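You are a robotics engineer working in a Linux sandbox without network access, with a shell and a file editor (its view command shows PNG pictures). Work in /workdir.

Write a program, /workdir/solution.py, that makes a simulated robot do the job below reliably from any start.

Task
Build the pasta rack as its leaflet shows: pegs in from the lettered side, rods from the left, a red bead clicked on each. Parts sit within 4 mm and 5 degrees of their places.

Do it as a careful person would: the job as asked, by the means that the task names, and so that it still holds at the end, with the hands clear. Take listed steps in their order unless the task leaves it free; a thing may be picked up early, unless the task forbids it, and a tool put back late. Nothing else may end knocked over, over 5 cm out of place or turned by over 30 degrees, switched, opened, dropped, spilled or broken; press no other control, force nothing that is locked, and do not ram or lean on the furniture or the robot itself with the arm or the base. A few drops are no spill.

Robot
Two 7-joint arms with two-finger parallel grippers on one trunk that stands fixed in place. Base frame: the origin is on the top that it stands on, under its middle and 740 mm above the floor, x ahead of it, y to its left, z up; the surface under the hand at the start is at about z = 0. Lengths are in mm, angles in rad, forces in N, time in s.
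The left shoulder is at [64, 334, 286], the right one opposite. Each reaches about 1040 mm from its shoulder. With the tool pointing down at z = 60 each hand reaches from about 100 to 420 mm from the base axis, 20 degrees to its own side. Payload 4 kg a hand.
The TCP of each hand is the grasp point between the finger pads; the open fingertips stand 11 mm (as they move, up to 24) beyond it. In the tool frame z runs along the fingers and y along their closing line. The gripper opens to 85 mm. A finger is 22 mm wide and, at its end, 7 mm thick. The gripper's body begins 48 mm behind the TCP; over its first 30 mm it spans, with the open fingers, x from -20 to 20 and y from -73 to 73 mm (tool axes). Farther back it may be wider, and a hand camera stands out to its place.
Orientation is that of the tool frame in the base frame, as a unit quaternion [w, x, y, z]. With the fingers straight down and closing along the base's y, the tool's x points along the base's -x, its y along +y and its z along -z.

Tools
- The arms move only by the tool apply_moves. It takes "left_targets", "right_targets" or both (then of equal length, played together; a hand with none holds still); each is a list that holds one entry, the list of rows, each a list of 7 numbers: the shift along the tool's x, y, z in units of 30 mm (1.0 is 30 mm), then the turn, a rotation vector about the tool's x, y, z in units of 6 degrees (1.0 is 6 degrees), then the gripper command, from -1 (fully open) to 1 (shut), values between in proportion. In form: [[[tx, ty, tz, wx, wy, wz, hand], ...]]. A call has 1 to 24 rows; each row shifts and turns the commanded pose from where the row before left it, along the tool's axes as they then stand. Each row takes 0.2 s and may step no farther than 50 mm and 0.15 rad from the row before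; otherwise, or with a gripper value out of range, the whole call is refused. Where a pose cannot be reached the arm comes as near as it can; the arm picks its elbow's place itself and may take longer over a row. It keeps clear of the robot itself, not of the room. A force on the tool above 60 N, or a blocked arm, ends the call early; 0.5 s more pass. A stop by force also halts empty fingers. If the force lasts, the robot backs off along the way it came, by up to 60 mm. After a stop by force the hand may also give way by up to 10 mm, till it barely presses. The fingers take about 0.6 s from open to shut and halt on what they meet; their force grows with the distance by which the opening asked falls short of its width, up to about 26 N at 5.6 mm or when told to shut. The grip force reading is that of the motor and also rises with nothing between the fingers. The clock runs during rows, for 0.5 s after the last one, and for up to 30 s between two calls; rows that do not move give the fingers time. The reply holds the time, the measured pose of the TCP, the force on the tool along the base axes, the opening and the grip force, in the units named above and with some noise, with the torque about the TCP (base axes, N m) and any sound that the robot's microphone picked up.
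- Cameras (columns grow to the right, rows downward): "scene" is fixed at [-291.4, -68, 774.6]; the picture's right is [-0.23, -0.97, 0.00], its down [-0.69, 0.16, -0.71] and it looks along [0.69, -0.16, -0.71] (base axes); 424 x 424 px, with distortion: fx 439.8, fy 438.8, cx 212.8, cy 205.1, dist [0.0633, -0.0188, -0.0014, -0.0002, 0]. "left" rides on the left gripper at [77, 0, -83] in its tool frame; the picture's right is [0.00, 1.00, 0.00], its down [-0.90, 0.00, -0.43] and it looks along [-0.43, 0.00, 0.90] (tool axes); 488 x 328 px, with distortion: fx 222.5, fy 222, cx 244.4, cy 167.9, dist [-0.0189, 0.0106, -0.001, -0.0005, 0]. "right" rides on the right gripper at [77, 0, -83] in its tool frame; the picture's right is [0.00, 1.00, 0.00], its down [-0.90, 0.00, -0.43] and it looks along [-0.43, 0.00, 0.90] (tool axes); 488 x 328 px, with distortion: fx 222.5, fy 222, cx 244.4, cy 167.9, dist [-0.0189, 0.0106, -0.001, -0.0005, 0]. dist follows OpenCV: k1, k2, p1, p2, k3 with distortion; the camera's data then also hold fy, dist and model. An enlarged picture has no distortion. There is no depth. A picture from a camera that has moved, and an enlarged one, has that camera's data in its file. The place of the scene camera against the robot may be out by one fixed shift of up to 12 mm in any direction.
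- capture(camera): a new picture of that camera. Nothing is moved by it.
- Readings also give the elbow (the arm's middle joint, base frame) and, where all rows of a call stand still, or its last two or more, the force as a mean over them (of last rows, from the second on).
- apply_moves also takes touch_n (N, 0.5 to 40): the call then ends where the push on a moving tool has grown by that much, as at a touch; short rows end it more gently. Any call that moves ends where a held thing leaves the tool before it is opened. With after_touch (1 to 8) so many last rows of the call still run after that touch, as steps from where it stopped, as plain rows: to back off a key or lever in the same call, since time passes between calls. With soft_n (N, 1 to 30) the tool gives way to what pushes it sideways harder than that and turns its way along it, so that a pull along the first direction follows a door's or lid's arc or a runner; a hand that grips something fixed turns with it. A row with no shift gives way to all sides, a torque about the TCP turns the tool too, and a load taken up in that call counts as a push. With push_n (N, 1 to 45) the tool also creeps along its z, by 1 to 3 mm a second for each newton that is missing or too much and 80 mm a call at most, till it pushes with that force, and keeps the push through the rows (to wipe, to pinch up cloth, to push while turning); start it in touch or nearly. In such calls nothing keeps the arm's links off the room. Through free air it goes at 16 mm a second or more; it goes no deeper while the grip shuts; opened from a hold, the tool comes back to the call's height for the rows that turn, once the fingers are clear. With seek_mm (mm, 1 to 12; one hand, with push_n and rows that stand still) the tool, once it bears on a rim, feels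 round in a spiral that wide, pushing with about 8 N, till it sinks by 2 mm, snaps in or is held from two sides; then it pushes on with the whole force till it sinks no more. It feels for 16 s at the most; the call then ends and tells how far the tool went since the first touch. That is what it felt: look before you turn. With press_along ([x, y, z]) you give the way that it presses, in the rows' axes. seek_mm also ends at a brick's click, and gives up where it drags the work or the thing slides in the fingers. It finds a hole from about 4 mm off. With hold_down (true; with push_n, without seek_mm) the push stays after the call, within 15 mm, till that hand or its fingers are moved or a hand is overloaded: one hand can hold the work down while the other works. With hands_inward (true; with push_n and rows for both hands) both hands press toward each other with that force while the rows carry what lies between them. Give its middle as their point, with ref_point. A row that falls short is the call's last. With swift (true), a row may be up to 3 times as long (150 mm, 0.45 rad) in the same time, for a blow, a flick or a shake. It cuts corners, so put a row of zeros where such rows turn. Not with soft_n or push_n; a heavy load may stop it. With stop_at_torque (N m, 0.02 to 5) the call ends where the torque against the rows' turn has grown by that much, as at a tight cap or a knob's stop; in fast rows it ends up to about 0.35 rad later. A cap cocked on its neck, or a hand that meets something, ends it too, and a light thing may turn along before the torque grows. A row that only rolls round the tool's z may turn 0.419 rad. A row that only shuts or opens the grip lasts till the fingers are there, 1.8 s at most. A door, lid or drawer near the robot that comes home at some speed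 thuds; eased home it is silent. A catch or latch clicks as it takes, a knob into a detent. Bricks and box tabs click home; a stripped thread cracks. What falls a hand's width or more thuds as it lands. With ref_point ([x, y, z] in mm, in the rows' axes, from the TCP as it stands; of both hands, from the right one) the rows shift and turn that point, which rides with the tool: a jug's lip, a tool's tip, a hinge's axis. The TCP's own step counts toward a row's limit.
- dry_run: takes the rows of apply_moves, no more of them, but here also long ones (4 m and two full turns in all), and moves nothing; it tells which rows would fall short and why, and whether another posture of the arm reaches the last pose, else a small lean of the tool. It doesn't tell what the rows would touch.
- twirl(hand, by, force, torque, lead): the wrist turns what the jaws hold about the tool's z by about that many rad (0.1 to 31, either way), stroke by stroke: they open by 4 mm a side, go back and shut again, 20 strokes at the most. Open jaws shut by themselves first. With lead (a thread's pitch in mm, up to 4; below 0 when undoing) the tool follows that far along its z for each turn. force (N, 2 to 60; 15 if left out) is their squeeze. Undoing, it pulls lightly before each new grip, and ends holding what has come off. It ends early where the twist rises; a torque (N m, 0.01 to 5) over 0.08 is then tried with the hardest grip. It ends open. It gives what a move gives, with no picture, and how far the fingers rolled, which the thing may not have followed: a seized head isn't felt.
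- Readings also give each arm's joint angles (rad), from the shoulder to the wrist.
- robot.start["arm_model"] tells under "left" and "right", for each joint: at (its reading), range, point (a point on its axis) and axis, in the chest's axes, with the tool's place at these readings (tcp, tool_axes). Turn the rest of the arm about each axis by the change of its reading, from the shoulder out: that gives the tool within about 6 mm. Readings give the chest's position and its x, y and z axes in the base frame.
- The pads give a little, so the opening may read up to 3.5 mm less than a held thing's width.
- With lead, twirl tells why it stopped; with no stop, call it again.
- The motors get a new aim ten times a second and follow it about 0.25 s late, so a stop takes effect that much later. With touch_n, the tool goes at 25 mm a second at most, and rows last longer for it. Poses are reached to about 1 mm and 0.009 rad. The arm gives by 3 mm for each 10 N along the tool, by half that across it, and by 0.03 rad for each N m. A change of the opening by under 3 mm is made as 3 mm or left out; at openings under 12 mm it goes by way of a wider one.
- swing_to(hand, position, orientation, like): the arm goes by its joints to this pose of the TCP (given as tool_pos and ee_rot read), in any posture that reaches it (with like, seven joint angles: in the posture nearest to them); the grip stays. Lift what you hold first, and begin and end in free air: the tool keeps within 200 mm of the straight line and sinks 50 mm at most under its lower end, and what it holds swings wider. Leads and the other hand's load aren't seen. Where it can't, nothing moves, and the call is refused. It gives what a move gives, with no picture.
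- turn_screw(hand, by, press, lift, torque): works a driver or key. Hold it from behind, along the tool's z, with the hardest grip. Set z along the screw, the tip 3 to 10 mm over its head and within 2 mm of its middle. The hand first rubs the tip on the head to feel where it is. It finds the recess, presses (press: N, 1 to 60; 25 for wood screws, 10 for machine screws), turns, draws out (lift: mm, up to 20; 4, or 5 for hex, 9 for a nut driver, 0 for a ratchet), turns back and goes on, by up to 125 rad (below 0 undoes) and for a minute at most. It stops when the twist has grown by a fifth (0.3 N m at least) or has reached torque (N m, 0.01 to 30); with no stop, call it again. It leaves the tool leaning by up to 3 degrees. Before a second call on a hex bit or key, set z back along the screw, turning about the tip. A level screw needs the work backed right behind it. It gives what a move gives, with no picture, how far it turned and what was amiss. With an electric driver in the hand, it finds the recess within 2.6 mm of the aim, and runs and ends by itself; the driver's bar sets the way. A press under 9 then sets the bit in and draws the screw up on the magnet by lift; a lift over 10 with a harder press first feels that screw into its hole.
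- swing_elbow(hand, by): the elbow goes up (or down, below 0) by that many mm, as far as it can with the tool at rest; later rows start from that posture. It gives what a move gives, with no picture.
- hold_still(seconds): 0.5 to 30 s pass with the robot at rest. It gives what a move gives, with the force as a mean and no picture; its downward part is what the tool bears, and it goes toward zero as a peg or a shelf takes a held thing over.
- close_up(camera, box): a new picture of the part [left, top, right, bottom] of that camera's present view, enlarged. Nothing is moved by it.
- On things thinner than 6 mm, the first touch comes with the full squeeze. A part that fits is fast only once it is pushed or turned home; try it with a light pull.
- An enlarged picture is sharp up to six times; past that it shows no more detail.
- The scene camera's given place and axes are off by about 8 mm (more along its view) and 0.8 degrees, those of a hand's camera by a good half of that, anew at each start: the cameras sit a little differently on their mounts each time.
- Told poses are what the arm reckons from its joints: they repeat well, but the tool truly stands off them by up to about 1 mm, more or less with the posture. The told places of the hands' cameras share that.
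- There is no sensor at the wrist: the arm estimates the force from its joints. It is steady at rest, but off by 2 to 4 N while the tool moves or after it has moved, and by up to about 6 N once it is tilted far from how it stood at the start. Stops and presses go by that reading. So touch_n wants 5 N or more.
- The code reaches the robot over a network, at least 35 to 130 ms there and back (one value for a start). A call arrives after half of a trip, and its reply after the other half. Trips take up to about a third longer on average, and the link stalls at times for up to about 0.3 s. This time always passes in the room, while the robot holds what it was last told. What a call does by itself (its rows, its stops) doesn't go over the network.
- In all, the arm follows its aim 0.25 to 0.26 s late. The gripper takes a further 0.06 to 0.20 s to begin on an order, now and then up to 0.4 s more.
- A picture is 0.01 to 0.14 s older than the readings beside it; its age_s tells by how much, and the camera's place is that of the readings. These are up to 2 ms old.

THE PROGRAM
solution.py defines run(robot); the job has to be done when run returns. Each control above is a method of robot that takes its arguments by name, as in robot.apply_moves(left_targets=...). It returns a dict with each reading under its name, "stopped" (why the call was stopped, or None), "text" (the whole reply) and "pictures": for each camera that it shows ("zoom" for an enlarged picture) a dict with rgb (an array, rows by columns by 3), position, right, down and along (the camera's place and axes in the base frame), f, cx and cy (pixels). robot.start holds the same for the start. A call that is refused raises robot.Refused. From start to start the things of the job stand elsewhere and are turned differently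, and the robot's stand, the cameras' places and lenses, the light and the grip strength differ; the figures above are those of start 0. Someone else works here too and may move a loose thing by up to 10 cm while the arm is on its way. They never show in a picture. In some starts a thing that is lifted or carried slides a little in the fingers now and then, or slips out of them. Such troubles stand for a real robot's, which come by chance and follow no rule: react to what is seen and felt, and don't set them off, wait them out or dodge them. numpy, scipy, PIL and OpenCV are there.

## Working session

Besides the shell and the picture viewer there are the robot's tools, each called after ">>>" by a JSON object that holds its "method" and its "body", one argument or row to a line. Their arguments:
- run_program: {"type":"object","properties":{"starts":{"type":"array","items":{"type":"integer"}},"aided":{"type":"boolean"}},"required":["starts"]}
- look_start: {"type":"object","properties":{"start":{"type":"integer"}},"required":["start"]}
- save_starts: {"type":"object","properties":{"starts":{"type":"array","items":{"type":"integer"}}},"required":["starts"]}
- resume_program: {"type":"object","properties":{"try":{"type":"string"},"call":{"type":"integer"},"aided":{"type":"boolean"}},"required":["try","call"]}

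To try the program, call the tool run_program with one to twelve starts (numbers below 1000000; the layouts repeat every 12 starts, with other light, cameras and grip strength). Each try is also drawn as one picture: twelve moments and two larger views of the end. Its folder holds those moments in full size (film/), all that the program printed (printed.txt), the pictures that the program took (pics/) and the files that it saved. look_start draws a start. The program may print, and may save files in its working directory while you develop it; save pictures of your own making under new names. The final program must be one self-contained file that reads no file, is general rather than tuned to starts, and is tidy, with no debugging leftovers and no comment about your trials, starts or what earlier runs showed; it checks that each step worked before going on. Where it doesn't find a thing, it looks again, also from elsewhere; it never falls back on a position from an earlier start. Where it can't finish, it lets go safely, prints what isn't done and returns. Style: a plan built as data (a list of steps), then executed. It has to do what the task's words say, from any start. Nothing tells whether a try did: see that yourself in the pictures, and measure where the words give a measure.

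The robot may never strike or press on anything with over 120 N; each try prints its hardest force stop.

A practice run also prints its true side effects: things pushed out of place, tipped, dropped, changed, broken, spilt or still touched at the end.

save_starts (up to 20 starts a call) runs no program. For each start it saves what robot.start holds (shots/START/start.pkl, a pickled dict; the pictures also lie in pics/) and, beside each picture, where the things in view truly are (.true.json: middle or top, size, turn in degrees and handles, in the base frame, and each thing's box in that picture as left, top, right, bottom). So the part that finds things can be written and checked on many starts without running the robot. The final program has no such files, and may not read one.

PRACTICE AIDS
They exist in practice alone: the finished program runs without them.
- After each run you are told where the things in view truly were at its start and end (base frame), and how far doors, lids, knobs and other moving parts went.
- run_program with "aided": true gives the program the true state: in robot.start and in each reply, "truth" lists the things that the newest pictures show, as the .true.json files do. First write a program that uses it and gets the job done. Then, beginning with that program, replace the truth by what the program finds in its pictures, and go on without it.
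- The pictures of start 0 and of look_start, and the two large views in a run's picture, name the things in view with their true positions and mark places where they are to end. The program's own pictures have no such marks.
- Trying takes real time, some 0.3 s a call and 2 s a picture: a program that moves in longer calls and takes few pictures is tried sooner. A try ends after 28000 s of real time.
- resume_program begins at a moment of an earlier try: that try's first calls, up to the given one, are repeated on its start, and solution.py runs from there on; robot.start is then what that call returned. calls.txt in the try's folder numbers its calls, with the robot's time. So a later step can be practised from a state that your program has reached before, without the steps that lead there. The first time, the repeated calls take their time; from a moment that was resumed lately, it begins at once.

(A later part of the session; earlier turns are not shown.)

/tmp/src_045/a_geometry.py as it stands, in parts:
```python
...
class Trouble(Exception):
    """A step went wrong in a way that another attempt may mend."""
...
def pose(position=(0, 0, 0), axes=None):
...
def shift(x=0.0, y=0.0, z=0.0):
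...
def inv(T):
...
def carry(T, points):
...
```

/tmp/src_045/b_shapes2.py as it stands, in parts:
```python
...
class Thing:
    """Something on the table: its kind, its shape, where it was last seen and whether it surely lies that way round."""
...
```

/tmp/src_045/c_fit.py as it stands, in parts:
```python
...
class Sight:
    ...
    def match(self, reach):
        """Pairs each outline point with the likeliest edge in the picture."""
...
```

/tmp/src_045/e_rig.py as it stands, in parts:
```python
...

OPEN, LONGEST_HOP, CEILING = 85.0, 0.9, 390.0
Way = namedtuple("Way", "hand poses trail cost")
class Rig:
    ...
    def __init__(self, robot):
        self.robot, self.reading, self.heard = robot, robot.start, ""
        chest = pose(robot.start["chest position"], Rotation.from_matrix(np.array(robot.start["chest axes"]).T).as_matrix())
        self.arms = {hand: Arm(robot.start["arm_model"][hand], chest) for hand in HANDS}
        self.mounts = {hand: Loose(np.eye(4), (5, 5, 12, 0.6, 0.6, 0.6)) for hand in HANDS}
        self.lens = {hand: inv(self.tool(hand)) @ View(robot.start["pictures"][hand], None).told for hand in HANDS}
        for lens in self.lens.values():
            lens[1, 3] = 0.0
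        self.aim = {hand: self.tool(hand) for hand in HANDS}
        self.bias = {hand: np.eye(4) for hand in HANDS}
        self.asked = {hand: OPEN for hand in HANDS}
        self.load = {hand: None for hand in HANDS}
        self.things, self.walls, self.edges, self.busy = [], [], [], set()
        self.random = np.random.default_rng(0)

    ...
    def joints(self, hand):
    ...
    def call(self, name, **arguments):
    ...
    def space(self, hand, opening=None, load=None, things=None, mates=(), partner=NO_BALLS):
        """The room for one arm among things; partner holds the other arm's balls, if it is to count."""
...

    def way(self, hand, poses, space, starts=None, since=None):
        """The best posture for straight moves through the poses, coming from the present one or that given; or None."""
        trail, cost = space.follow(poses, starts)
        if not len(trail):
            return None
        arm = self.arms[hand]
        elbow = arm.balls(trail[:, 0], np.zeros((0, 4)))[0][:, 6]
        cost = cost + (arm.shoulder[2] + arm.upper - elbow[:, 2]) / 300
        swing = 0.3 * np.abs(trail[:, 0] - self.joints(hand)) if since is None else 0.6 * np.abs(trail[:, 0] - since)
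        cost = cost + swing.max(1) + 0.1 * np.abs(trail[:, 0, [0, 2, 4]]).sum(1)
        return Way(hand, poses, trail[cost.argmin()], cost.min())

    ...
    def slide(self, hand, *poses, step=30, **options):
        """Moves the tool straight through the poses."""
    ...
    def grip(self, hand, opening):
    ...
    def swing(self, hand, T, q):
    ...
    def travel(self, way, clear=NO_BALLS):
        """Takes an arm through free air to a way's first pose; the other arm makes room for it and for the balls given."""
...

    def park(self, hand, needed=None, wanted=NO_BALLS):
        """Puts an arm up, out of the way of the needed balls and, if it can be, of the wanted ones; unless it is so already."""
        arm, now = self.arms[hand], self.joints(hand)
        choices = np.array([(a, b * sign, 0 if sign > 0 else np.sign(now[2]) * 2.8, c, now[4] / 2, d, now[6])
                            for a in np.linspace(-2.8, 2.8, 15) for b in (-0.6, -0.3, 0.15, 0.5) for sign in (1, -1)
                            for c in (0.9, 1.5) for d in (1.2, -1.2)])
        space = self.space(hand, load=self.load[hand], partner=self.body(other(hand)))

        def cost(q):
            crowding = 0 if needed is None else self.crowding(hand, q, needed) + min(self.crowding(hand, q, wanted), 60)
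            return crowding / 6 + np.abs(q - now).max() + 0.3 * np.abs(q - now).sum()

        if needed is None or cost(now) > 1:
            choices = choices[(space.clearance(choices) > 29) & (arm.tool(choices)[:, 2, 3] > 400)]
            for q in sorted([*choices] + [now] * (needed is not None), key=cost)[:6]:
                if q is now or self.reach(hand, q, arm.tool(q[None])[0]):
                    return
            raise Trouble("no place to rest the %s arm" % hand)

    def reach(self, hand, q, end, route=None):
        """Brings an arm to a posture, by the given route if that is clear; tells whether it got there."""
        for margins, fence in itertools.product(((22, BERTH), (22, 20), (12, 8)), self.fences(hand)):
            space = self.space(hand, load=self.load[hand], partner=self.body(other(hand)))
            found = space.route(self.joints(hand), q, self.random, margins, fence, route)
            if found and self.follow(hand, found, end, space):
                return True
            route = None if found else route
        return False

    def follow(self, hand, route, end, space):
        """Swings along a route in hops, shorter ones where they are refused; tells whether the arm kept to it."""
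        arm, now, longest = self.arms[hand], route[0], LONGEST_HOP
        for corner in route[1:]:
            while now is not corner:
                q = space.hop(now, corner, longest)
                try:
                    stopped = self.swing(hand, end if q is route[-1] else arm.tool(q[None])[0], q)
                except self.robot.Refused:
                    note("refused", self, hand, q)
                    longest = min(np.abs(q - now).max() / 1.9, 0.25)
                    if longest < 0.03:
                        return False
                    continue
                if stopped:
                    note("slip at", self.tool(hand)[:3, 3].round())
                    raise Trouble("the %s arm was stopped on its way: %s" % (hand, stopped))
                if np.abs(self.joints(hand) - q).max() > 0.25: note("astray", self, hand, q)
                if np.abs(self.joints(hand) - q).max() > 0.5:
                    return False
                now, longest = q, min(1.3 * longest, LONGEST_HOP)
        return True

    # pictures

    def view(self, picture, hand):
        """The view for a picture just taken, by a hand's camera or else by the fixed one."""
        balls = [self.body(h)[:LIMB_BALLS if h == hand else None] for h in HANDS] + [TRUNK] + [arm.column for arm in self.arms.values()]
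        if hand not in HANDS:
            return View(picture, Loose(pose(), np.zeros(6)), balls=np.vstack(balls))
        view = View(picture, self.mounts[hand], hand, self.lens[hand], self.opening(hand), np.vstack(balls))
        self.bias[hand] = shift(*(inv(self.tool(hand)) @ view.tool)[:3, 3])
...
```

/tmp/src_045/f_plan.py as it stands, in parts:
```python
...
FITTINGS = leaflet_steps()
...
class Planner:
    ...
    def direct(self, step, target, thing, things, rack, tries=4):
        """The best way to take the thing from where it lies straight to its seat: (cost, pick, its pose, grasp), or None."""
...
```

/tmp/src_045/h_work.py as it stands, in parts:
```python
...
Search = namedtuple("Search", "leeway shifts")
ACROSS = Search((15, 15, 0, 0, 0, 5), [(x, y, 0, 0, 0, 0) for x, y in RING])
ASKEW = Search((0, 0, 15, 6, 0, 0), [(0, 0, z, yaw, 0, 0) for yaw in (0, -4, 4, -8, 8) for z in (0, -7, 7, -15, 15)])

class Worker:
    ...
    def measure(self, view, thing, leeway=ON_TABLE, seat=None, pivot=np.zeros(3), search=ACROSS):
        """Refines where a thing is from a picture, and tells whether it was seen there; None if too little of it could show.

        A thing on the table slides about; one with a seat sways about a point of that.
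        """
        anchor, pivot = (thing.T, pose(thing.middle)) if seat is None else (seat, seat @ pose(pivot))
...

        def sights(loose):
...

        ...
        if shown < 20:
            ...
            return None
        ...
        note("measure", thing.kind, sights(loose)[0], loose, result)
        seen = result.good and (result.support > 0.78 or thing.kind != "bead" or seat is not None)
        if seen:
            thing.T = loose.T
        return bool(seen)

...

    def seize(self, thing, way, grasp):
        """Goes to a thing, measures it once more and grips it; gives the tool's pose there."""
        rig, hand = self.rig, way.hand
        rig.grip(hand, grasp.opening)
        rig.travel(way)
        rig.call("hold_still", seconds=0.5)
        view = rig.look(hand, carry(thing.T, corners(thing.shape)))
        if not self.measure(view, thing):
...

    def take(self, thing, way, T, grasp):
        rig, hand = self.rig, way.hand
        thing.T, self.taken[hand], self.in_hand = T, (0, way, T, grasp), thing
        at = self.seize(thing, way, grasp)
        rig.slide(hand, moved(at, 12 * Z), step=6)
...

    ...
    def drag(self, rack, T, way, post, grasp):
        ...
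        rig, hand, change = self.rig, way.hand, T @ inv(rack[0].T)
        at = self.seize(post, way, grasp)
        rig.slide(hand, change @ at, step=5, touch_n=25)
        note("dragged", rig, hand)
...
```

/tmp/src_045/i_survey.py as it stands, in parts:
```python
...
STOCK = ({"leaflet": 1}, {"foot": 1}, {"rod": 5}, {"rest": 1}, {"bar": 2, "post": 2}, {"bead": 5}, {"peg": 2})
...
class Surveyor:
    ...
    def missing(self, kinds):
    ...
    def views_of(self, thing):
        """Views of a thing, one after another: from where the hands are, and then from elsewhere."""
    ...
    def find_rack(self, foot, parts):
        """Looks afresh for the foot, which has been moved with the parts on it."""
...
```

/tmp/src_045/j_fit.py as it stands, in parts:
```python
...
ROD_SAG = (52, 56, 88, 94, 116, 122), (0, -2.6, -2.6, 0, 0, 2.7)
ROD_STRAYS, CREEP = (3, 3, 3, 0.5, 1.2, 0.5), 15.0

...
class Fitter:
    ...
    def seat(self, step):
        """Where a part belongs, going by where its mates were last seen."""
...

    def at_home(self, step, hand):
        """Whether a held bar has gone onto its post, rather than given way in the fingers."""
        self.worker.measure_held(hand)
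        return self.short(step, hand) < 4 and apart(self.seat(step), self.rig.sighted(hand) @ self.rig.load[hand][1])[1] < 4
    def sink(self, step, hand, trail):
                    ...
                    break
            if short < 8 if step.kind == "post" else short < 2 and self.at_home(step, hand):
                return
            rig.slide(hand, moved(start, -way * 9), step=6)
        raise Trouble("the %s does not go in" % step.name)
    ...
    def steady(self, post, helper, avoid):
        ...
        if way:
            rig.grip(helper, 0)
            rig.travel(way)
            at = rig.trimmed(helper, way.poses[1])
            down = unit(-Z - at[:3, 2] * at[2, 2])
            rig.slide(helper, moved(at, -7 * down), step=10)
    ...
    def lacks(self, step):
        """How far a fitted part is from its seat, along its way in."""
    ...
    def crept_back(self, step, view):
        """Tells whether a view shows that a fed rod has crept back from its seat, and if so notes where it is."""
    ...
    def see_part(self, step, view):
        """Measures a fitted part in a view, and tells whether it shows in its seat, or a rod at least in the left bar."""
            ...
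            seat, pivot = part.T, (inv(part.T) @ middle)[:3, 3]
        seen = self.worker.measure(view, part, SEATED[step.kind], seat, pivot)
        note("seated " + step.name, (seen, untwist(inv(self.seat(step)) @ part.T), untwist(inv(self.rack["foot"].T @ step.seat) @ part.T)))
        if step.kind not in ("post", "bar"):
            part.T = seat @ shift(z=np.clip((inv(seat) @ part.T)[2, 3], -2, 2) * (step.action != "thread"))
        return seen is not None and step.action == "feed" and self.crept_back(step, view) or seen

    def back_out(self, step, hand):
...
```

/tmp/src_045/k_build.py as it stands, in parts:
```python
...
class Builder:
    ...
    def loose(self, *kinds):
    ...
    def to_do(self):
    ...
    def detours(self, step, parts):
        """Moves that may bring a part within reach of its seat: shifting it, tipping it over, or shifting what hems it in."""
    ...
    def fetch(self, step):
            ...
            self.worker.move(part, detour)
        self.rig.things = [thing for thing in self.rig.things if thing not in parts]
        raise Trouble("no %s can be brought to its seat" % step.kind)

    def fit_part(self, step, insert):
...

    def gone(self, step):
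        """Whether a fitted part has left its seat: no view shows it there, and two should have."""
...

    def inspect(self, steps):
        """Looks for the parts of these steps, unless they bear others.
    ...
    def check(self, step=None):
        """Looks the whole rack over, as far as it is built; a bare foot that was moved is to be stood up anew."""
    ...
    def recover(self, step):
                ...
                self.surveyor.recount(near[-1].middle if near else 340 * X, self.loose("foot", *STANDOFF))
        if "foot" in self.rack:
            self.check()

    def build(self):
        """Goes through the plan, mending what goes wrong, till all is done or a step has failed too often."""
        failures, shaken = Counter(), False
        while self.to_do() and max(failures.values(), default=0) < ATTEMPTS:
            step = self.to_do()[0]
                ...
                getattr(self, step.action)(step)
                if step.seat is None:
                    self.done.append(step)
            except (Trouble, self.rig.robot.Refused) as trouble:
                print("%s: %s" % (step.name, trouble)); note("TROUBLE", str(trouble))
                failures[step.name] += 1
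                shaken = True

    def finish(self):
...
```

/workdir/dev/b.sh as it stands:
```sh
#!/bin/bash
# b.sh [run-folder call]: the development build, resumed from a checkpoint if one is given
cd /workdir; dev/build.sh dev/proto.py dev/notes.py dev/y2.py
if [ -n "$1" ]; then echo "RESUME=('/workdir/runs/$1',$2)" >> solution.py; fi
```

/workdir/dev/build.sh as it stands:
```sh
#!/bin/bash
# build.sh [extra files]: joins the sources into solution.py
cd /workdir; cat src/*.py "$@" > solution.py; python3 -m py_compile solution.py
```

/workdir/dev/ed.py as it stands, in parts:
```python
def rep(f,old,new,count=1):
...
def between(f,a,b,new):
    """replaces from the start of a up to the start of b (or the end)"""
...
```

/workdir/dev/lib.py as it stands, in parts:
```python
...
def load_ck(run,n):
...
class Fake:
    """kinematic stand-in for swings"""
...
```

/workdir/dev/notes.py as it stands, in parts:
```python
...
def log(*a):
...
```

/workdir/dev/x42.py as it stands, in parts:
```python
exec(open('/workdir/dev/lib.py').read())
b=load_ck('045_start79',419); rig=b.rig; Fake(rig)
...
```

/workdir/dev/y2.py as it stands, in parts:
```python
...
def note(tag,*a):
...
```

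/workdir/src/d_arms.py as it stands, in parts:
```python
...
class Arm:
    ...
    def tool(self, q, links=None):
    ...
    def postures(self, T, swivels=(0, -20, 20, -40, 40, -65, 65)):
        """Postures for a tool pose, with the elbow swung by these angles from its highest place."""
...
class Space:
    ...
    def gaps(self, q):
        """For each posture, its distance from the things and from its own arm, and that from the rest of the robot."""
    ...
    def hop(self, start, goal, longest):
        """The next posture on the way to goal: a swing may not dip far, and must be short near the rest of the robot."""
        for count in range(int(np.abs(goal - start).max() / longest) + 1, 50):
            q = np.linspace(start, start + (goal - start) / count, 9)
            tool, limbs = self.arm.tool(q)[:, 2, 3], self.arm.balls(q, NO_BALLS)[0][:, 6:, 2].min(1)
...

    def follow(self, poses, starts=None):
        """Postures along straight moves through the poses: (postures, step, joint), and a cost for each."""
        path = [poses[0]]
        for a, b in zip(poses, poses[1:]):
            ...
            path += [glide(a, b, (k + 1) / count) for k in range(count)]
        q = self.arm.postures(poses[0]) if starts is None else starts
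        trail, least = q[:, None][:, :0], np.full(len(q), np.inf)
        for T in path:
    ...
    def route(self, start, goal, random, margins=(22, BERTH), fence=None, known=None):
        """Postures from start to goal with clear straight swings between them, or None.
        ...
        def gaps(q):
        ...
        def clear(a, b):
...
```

```bash
cd /workdir; cat dev/ed.py; cat > /tmp/e1.py <<'E'
import sys; sys.path.insert(0,'/workdir/dev')
from ed import *
rep('d_arms.py','''        for count in range(int(np.abs(goal - start).max() / longest) + 1, 50):
''','''        for count in itertools.count(int(np.abs(goal - start).max() / longest) + 1):
''')
rep('e_rig.py','''        self.things, self.walls, self.edges, self.busy = [], [], [], set()
''','''        self.things, self.walls, self.edges, self.busy, self.dead_ends = [], [], [], set(), []
''')
rep('e_rig.py','''    def way(self, hand, poses, space, starts=None, since=None):
        """The best posture for straight moves through the poses, coming from the present one or that given; or None."""
        trail, cost = space.follow(poses, starts)
        if not len(trail):
''','''    def cut_off(self, hand, q, since=None):
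        """Which postures are far from the present one, or that given, and like one to which no route was found."""
        now = self.joints(hand) if since is None else since
        near = [np.abs(q - end)[..., :4].max(-1) < 0.8 for owner, end in self.dead_ends if owner == hand]
        return np.any(near, 0) & (np.abs(q - now)[..., :4].max(-1) > WOUND_UP)

    def way(self, hand, poses, space, starts=None, since=None):
        """The best posture for straight moves through the poses, coming from the present one or that given; or None."""
        if starts is None:
            starts = self.arms[hand].postures(poses[0])
            starts = starts[~self.cut_off(hand, starts, since)]
        trail, cost = space.follow(poses, starts)
        if not len(trail):
''')
rep('d_arms.py','''    def follow(self, poses, starts=None):
        """Postures along straight moves through the poses: (postures, step, joint), and a cost for each."""
''','''    def follow(self, poses, q):
        """Postures along straight moves through the poses, from those given: (posture, step, joint), and a cost for each."""
''')
rep('d_arms.py','''        q = self.arm.postures(poses[0]) if starts is None else starts
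''','')
rep('e_rig.py','''OPEN, LONGEST_HOP, CEILING = 85.0, 0.9, 390.0''','''OPEN, CEILING = 85.0, 390.0
LONGEST_HOP, SHORTEST_HOP, WOUND_UP = 0.9, 0.03, 1.5''')
rep('e_rig.py','''            for q in sorted([*choices] + [now] * (needed is not None), key=cost)[:6]:
''','''            choices = sorted([*choices] + [now] * (needed is not None), key=cost)
            for q in itertools.islice((q for q in choices if not self.cut_off(hand, q)), 6):
''')
rep('e_rig.py','''            route = None if found else route
        return False
''','''            route = None if found else route
        if np.abs(q - self.joints(hand))[:4].max() > WOUND_UP:
            note("dead end", (hand, self.joints(hand), q))
            self.dead_ends.append((hand, q))
        return False
''')
between('e_rig.py','    def follow(self, hand, route','    # pictures','''    def follow(self, hand, route, end, space):
        """Swings along a route in hops, and tells whether the arm kept to it.

        Near the rest of the robot hops are refused: then they get shorter, or become straight moves if they lead away from it.
        """
        arm, now, longest = self.arms[hand], route[0], LONGEST_HOP
        for corner in route[1:]:
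            while now is not corner:
                q = space.hop(now, corner, longest)
                T = end if q is route[-1] else arm.tool(q[None])[0]
                try:
                    stopped = self.swing(hand, T, q)
                except self.robot.Refused as why:
                    note("refused", self, hand, q); note("why", (space.gaps(np.array([now, q]))[:, 1], str(why)[:150]))
                    longest = min(np.abs(q - now).max() / 1.9, 0.25)
                    if longest > SHORTEST_HOP:
                        continue
                    if np.subtract(*space.gaps(np.array([q, now]))[:, 1]) <= 0:
                        return False
                    stopped, longest = self.slide(hand, T, step=10, touch_n=15), 1.5 * SHORTEST_HOP
                if stopped:
                    note("slip at", self.tool(hand)[:3, 3].round())
                    raise Trouble("the %s arm was stopped on its way: %s" % (hand, stopped))
                if np.abs(self.joints(hand) - q).max() > 0.25: note("astray", self, hand, q)
                if np.abs(self.joints(hand) - q).max() > 0.5:
                    return False
                now, longest = q, min(1.3 * longest, LONGEST_HOP)
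        return True

''')
rep('h_work.py','''    def seize(self, thing, way, grasp):
        """Goes to a thing, measures it once more and grips it; gives the tool's pose there."""
        rig, hand = self.rig, way.hand
        rig.grip(hand, grasp.opening)
        rig.travel(way)
        rig.call("hold_still", seconds=0.5)
''','''    def seize(self, thing, way, grasp):
        """Measures a thing once more from the start of the way, and grips it; gives the tool's pose there."""
        rig, hand = self.rig, way.hand
''')
rep('h_work.py','''        thing.T, self.taken[hand], self.in_hand = T, (0, way, T, grasp), thing
''','''        rig.arrive(way, grasp.opening)
        thing.T, self.taken[hand], self.in_hand = T, (0, way, T, grasp), thing
''')
rep('h_work.py','''        at = self.seize(post, way, grasp)
''','''        rig.arrive(way, grasp.opening)
        at = self.seize(post, way, grasp)
''')
rep('e_rig.py','''    def park(self, hand''','''    def arrive(self, way, opening):
        """Sets an empty hand's opening, and brings it to rest at a way's first pose."""
        self.grip(way.hand, opening)
        self.travel(way)
        self.call("hold_still", seconds=0.5)

    def park(self, hand''')
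rep('j_fit.py','''        rig.grip(hand, grasp.opening)
        rig.travel(way)
        rig.call("hold_still", seconds=0.5)
''','''        rig.arrive(way, grasp.opening)
''')
rep('j_fit.py','''        rig.grip(helper, 0)
        rig.travel(way)
        rig.call("hold_still", seconds=0.5)
''','''        rig.arrive(way, 0)
''')
rep('j_fit.py','''            rig.grip(helper, 0)
            rig.travel(way)
''','''            rig.arrive(way, 0)
''')
rep('h_work.py','''        seen = result.good and (result.support > 0.78 or thing.kind != "bead" or seat is not None)
''','''        seen = result.good and (result.support > 0.78 or thing.kind != "bead" or seat is not None)
        seen = seen and (result.support + result.weakest > 1.1 or thing.kind != "foot")
''')
E
python /tmp/e1.py; grep -n "space.follow\|\.follow(" src/*.py
```

```text
def rep(f,old,new,count=1):
    p='/workdir/src/'+f; s=open(p).read()
    assert s.count(old)>=1,('missing',f,old[:80]); assert count!=1 or s.count(old)==1,('ambiguous',f,old[:80])
    open(p,'w').write(s.replace(old,new))
def between(f,a,b,new):
    """replaces from the start of a up to the start of b (or the end)"""
    p='/workdir/src/'+f; s=open(p).read(); assert s.count(a)==1,('start',f,a,s.count(a)); i=s.index(a); j=s.index(b,i+len(a)) if b else len(s)
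    open(p,'w').write(s[:i]+new+s[j:])
src/e_rig.py:96:        trail, cost = space.follow(poses, starts)
src/e_rig.py:216:            if found and self.follow(hand, found, end, space):
```

```bash
cd /workdir; cat > /tmp/e2.py <<'E'
import sys; sys.path.insert(0,'/workdir/dev')
from ed import *
between('k_build.py','    def gone(self, step):','    def inspect(self','''    def sightings(self, step):
        """For one view of a fitted part after another, whether it shows there in its seat; views that hide it don't count."""
        sightings = (self.fitter.see_part(step, view) for view in self.surveyor.views_of(self.rack[step.name]))
        return (seen for seen in sightings if seen is not None)

    def gone(self, step):
        """Whether a fitted part has left its seat: two views that should show it there don't, even with the rack found anew."""
        for again in (False, True):
            if again:
                self.surveyor.find_rack(self.rack["foot"], list(self.rack.values()))
            misses = 0
            for seen in self.sightings(step):
                if seen:
                    return False
                misses += 1
            if misses < 2:
                return False
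        return True

    def adopt(self, step):
        """Looks for a part that is nowhere on the table in the step's seat, and takes the step as done if it shows there twice."""
        steps = [s for s in FITTINGS if s.name == step.name]
        part = self.rack[step.name] = Thing(step.kind, self.fitter.seat(steps[-1]))
        self.rig.things.append(part)
        found = False
        try:
            found = len(list(itertools.islice(filter(None, self.sightings(steps[-1])), 2))) == 2
        finally:
            note("adopt " + step.name, found)
            if not found:
                self.rig.things.remove(self.rack.pop(step.name))
        if found:
            self.done += steps[:1] if step.kind == "rod" and self.fitter.lacks(steps[-1]) > CREEP else steps

''')
rep('k_build.py','''        if "foot" in self.rack:
            self.check()

    def build(self):''','''        if "foot" in self.rack:
            self.check()
            step = self.to_do()[0]
            if step.seat is not None and step.name not in self.rack and any(step.kind in self.surveyor.missing(kinds) for kinds in STOCK):
                self.adopt(step)

    def build(self):''')
rep('k_build.py','''                if step.seat is None:
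                    self.done.append(step)
            except (Trouble, self.rig.robot.Refused) as trouble:
                print("%s: %s" % (step.name, trouble)); note("TROUBLE", str(trouble))
''','''                if step.seat is None:
                    self.done.append(step)
                self.rig.dead_ends.clear()
            except Exception as trouble:
                print("%s: %s" % (step.name, trouble))
                note("TROUBLE", str(trouble) if isinstance(trouble, Trouble) else "CRASH " + __import__("traceback").format_exc())
''')
rep('k_build.py','''            except (Trouble, self.rig.robot.Refused) as trouble:
                print("clearing the hands''','''            except Exception as trouble:
                print("clearing the hands''')
rep('k_build.py','''        self.rig.things = [thing for thing in self.rig.things if thing not in parts]
        raise Trouble("no %s can be brought''','''        self.rig.things = [thing for thing in self.rig.things if thing not in parts]
        self.rig.dead_ends.clear()
        raise Trouble("no %s can be brought''')
rep('j_fit.py','''        if step.kind not in ("post", "bar"):
            part.T = seat @ shift(z=np.clip((inv(seat) @ part.T)[2, 3], -2, 2) * (step.action != "thread"))
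        return seen is not None and step.action == "feed" and self.crept_back(step, view) or seen
''','''        off = (inv(seat) @ part.T)[:3, 3]
        if np.linalg.norm(off[:2]) > ASTRAY:
            seen, part.T = seen and False, seat
        if step.kind not in ("post", "bar"):
            part.T = seat @ shift(z=np.clip(off[2], -2, 2) * (step.action != "thread"))
        if seen is not None and step.action == "feed" and self.crept_back(step, view):
            return True
        return seen
''')
rep('j_fit.py','''ROD_STRAYS, CREEP = (3, 3, 3, 0.5, 1.2, 0.5), 15.0''','''ROD_STRAYS, CREEP, ASTRAY = (3, 3, 3, 0.5, 1.2, 0.5), 15.0, 10.0''')
E
python /tmp/e2.py; python - <<'E'
import re,glob,numpy as np
rows={}
for f in glob.glob('/workdir/runs/04[3-5]_start*/log.txt'):
    for l in open(f):
        m=re.match(r'#(\d+) seated (.*?) \(True, array\(\[(.*?)\]\), array\(\[(.*?)\]',l)
        if m:
            v=np.array(eval(m[3])); w=np.array(eval(m[4])); k=m[2].split()[0] if m[2][-1].isdigit() else m[2].split()[-1]
            rows.setdefault(k,[]).append((np.hypot(*(w if k=='bar' else v)[:2]),f.split('/')[3],m[1],m[2],v.round(1).tolist()))
for k,r in rows.items():
    r.sort(reverse=True); print(k,len(r),[(round(a[0],1),)+a[1:3] for a in r[:6]])
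print([a for a in rows['rod'] if abs(a[4][2])<30][:5])
E
```

```text
post 88 [(np.float64(2.4), '044_start65', '384'), (np.float64(0.4), '044_start64', '164'), (np.float64(0.3), '044_start70', '176'), (np.float64(0.3), '043_start48', '434'), (np.float64(0.3), '043_start57', '199'), (np.float64(0.3), '043_start49', '207')]
peg 268 [(np.float64(31.4), '043_start51', '838'), (np.float64(23.0), '045_start79', '592'), (np.float64(17.6), '043_start50', '397'), (np.float64(17.0), '044_start60', '515'), (np.float64(15.9), '044_start61', '1420'), (np.float64(15.0), '045_start83', '739')]
bar 77 [(np.float64(9.0), '045_start80', '537'), (np.float64(3.8), '045_start74', '464'), (np.float64(3.4), '043_start49', '483'), (np.float64(3.0), '044_start62', '530'), (np.float64(2.7), '044_start66', '519'), (np.float64(2.6), '043_start50', '373')]
rod 577 [(np.float64(33.6), '044_start69', '624'), (np.float64(20.0), '044_start62', '911'), (np.float64(17.0), '044_start60', '1059'), (np.float64(16.8), '045_start81', '745'), (np.float64(16.4), '045_start82', '913'), (np.float64(14.0), '045_start82', '792')]
bead 374 [(np.float64(17.4), '043_start50', '1035'), (np.float64(16.9), '043_start50', '1036'), (np.float64(16.3), '044_start61', '922'), (np.float64(15.4), '043_start50', '1038'), (np.float64(13.1), '044_start68', '861'), (np.float64(12.8), '043_start50', '1037')]
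[(np.float64(33.59961011678558), '044_start69', '624', 'rod 1', [-33.2, -5.0, -4.1, 0.3, 0.3, -0.0]), (np.float64(20.007311163672146), '044_start62', '911', 'rod 1', [18.4, 7.8, -2.9, -0.0, -0.1, -0.0]), (np.float64(17.04002640843024), '044_start60', '1059', 'rod 4', [-17.0, -0.0, -1.7, -0.3, 4.2, 0.2]), (np.float64(16.806501718085176), '045_start81', '745', 'rod 1', [-16.5, 3.1, -1.3, -0.4, 0.3, 0.1]), (np.float64(16.385728546512663), '045_start82', '913', 'rod 4', [-15.9, 4.0, -4.1, -0.1, 0.2, 0.0])]
```

```bash
cd /workdir; cat > /tmp/e3.py <<'E'
import sys; sys.path.insert(0,'/workdir/dev')
from ed import *
rep('h_work.py','''ASKEW = Search(''','''NEARBY = Search((6, 6, 0, 0, 0, 3), ACROSS.shifts[:6])
ASKEW = Search(''')
rep('j_fit.py','''SEATED[step.kind], seat, pivot)''','''SEATED[step.kind], seat, pivot, NEARBY)''')
rep('j_fit.py','''        off = (inv(seat) @ part.T)[:3, 3]
        if np.linalg.norm(off[:2]) > ASTRAY:
            seen, part.T = seen and False, seat
''','''        off = carry(inv(seat) @ part.T, pivot) - pivot
        if seen and np.linalg.norm(off[:2]) > ASTRAY:
            seen, part.T = False, seat
''')
rep('j_fit.py','''            if short < 8 if step.kind == "post" else short < 2 and self.at_home(step, hand):
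                return
''','''            if self.at_home(step, hand, short):
                return
''')
rep('j_fit.py','''    def at_home(self, step, hand):
        """Whether a held bar has gone onto its post, rather than given way in the fingers."""
        self.worker''','''    def at_home(self, step, hand, short):
        """Whether a held post or bar that stopped so far short has gone home; a bar may have given way in the fingers instead."""
        if step.kind == "post" or short >= 2:
            return step.kind == "post" and short < 8
        self.worker''')
E
python /tmp/e3.py; dev/b.sh; cat > dev/x43.py <<'E'
exec(open('/workdir/dev/lib.py').read())
b=load_ck('045_start79',393); rig=b.rig; Fake(rig)
step=b.to_do()[0]
for k in range(4):
    parts=b.loose('bar'); target=b.fitter.seat(step); rack=list(b.rack.values())
    found=b.planner.direct(step,target,parts[0],rig.things,rack)
    if not found:
        part,det=next((e for e in b.detours(step,parts) if e[1]),(None,None)); pick=det[0]; print('detour',det[3][:3,3])
    else: pick=found[1]
    print(pick.hand,pick.trail[0])
    try: rig.travel(pick); print('ok',rig.robot.n); break
    except Trouble as t: print(t)
E
OMP_NUM_THREADS=1 python dev/x43.py
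```

```text
right [-2.44 -0.69 -1.91  2.33 -0.65  1.21 -2.61]
#0 dead end ('right', array([ 1.13,  0.15, -0.09,  0.9 , -0.09, -1.2 , -2.14]), array([-2.44, -0.69, -1.91,  2.33, -0.65,  1.21, -2.61]))
no clear route for the right arm
detour [ 285. -180.    0.]
left [ 1.31  0.95 -0.    0.96  0.    1.24 -0.79]
#0 dead end ('right', array([ 1.13,  0.15, -0.09,  0.9 , -0.09, -1.2 , -2.14]), array([-1.2 , -0.15, -2.8 ,  0.9 , -0.04, -1.2 , -2.14]))
ok 6
```

```bash
cd /workdir; dev/b.sh; rm -rf /tmp/src_046; cp -r src /tmp/src_046; df -h /workdir | tail -1
```

```text
/dev/vda        252G   17G   65G  21% /
```

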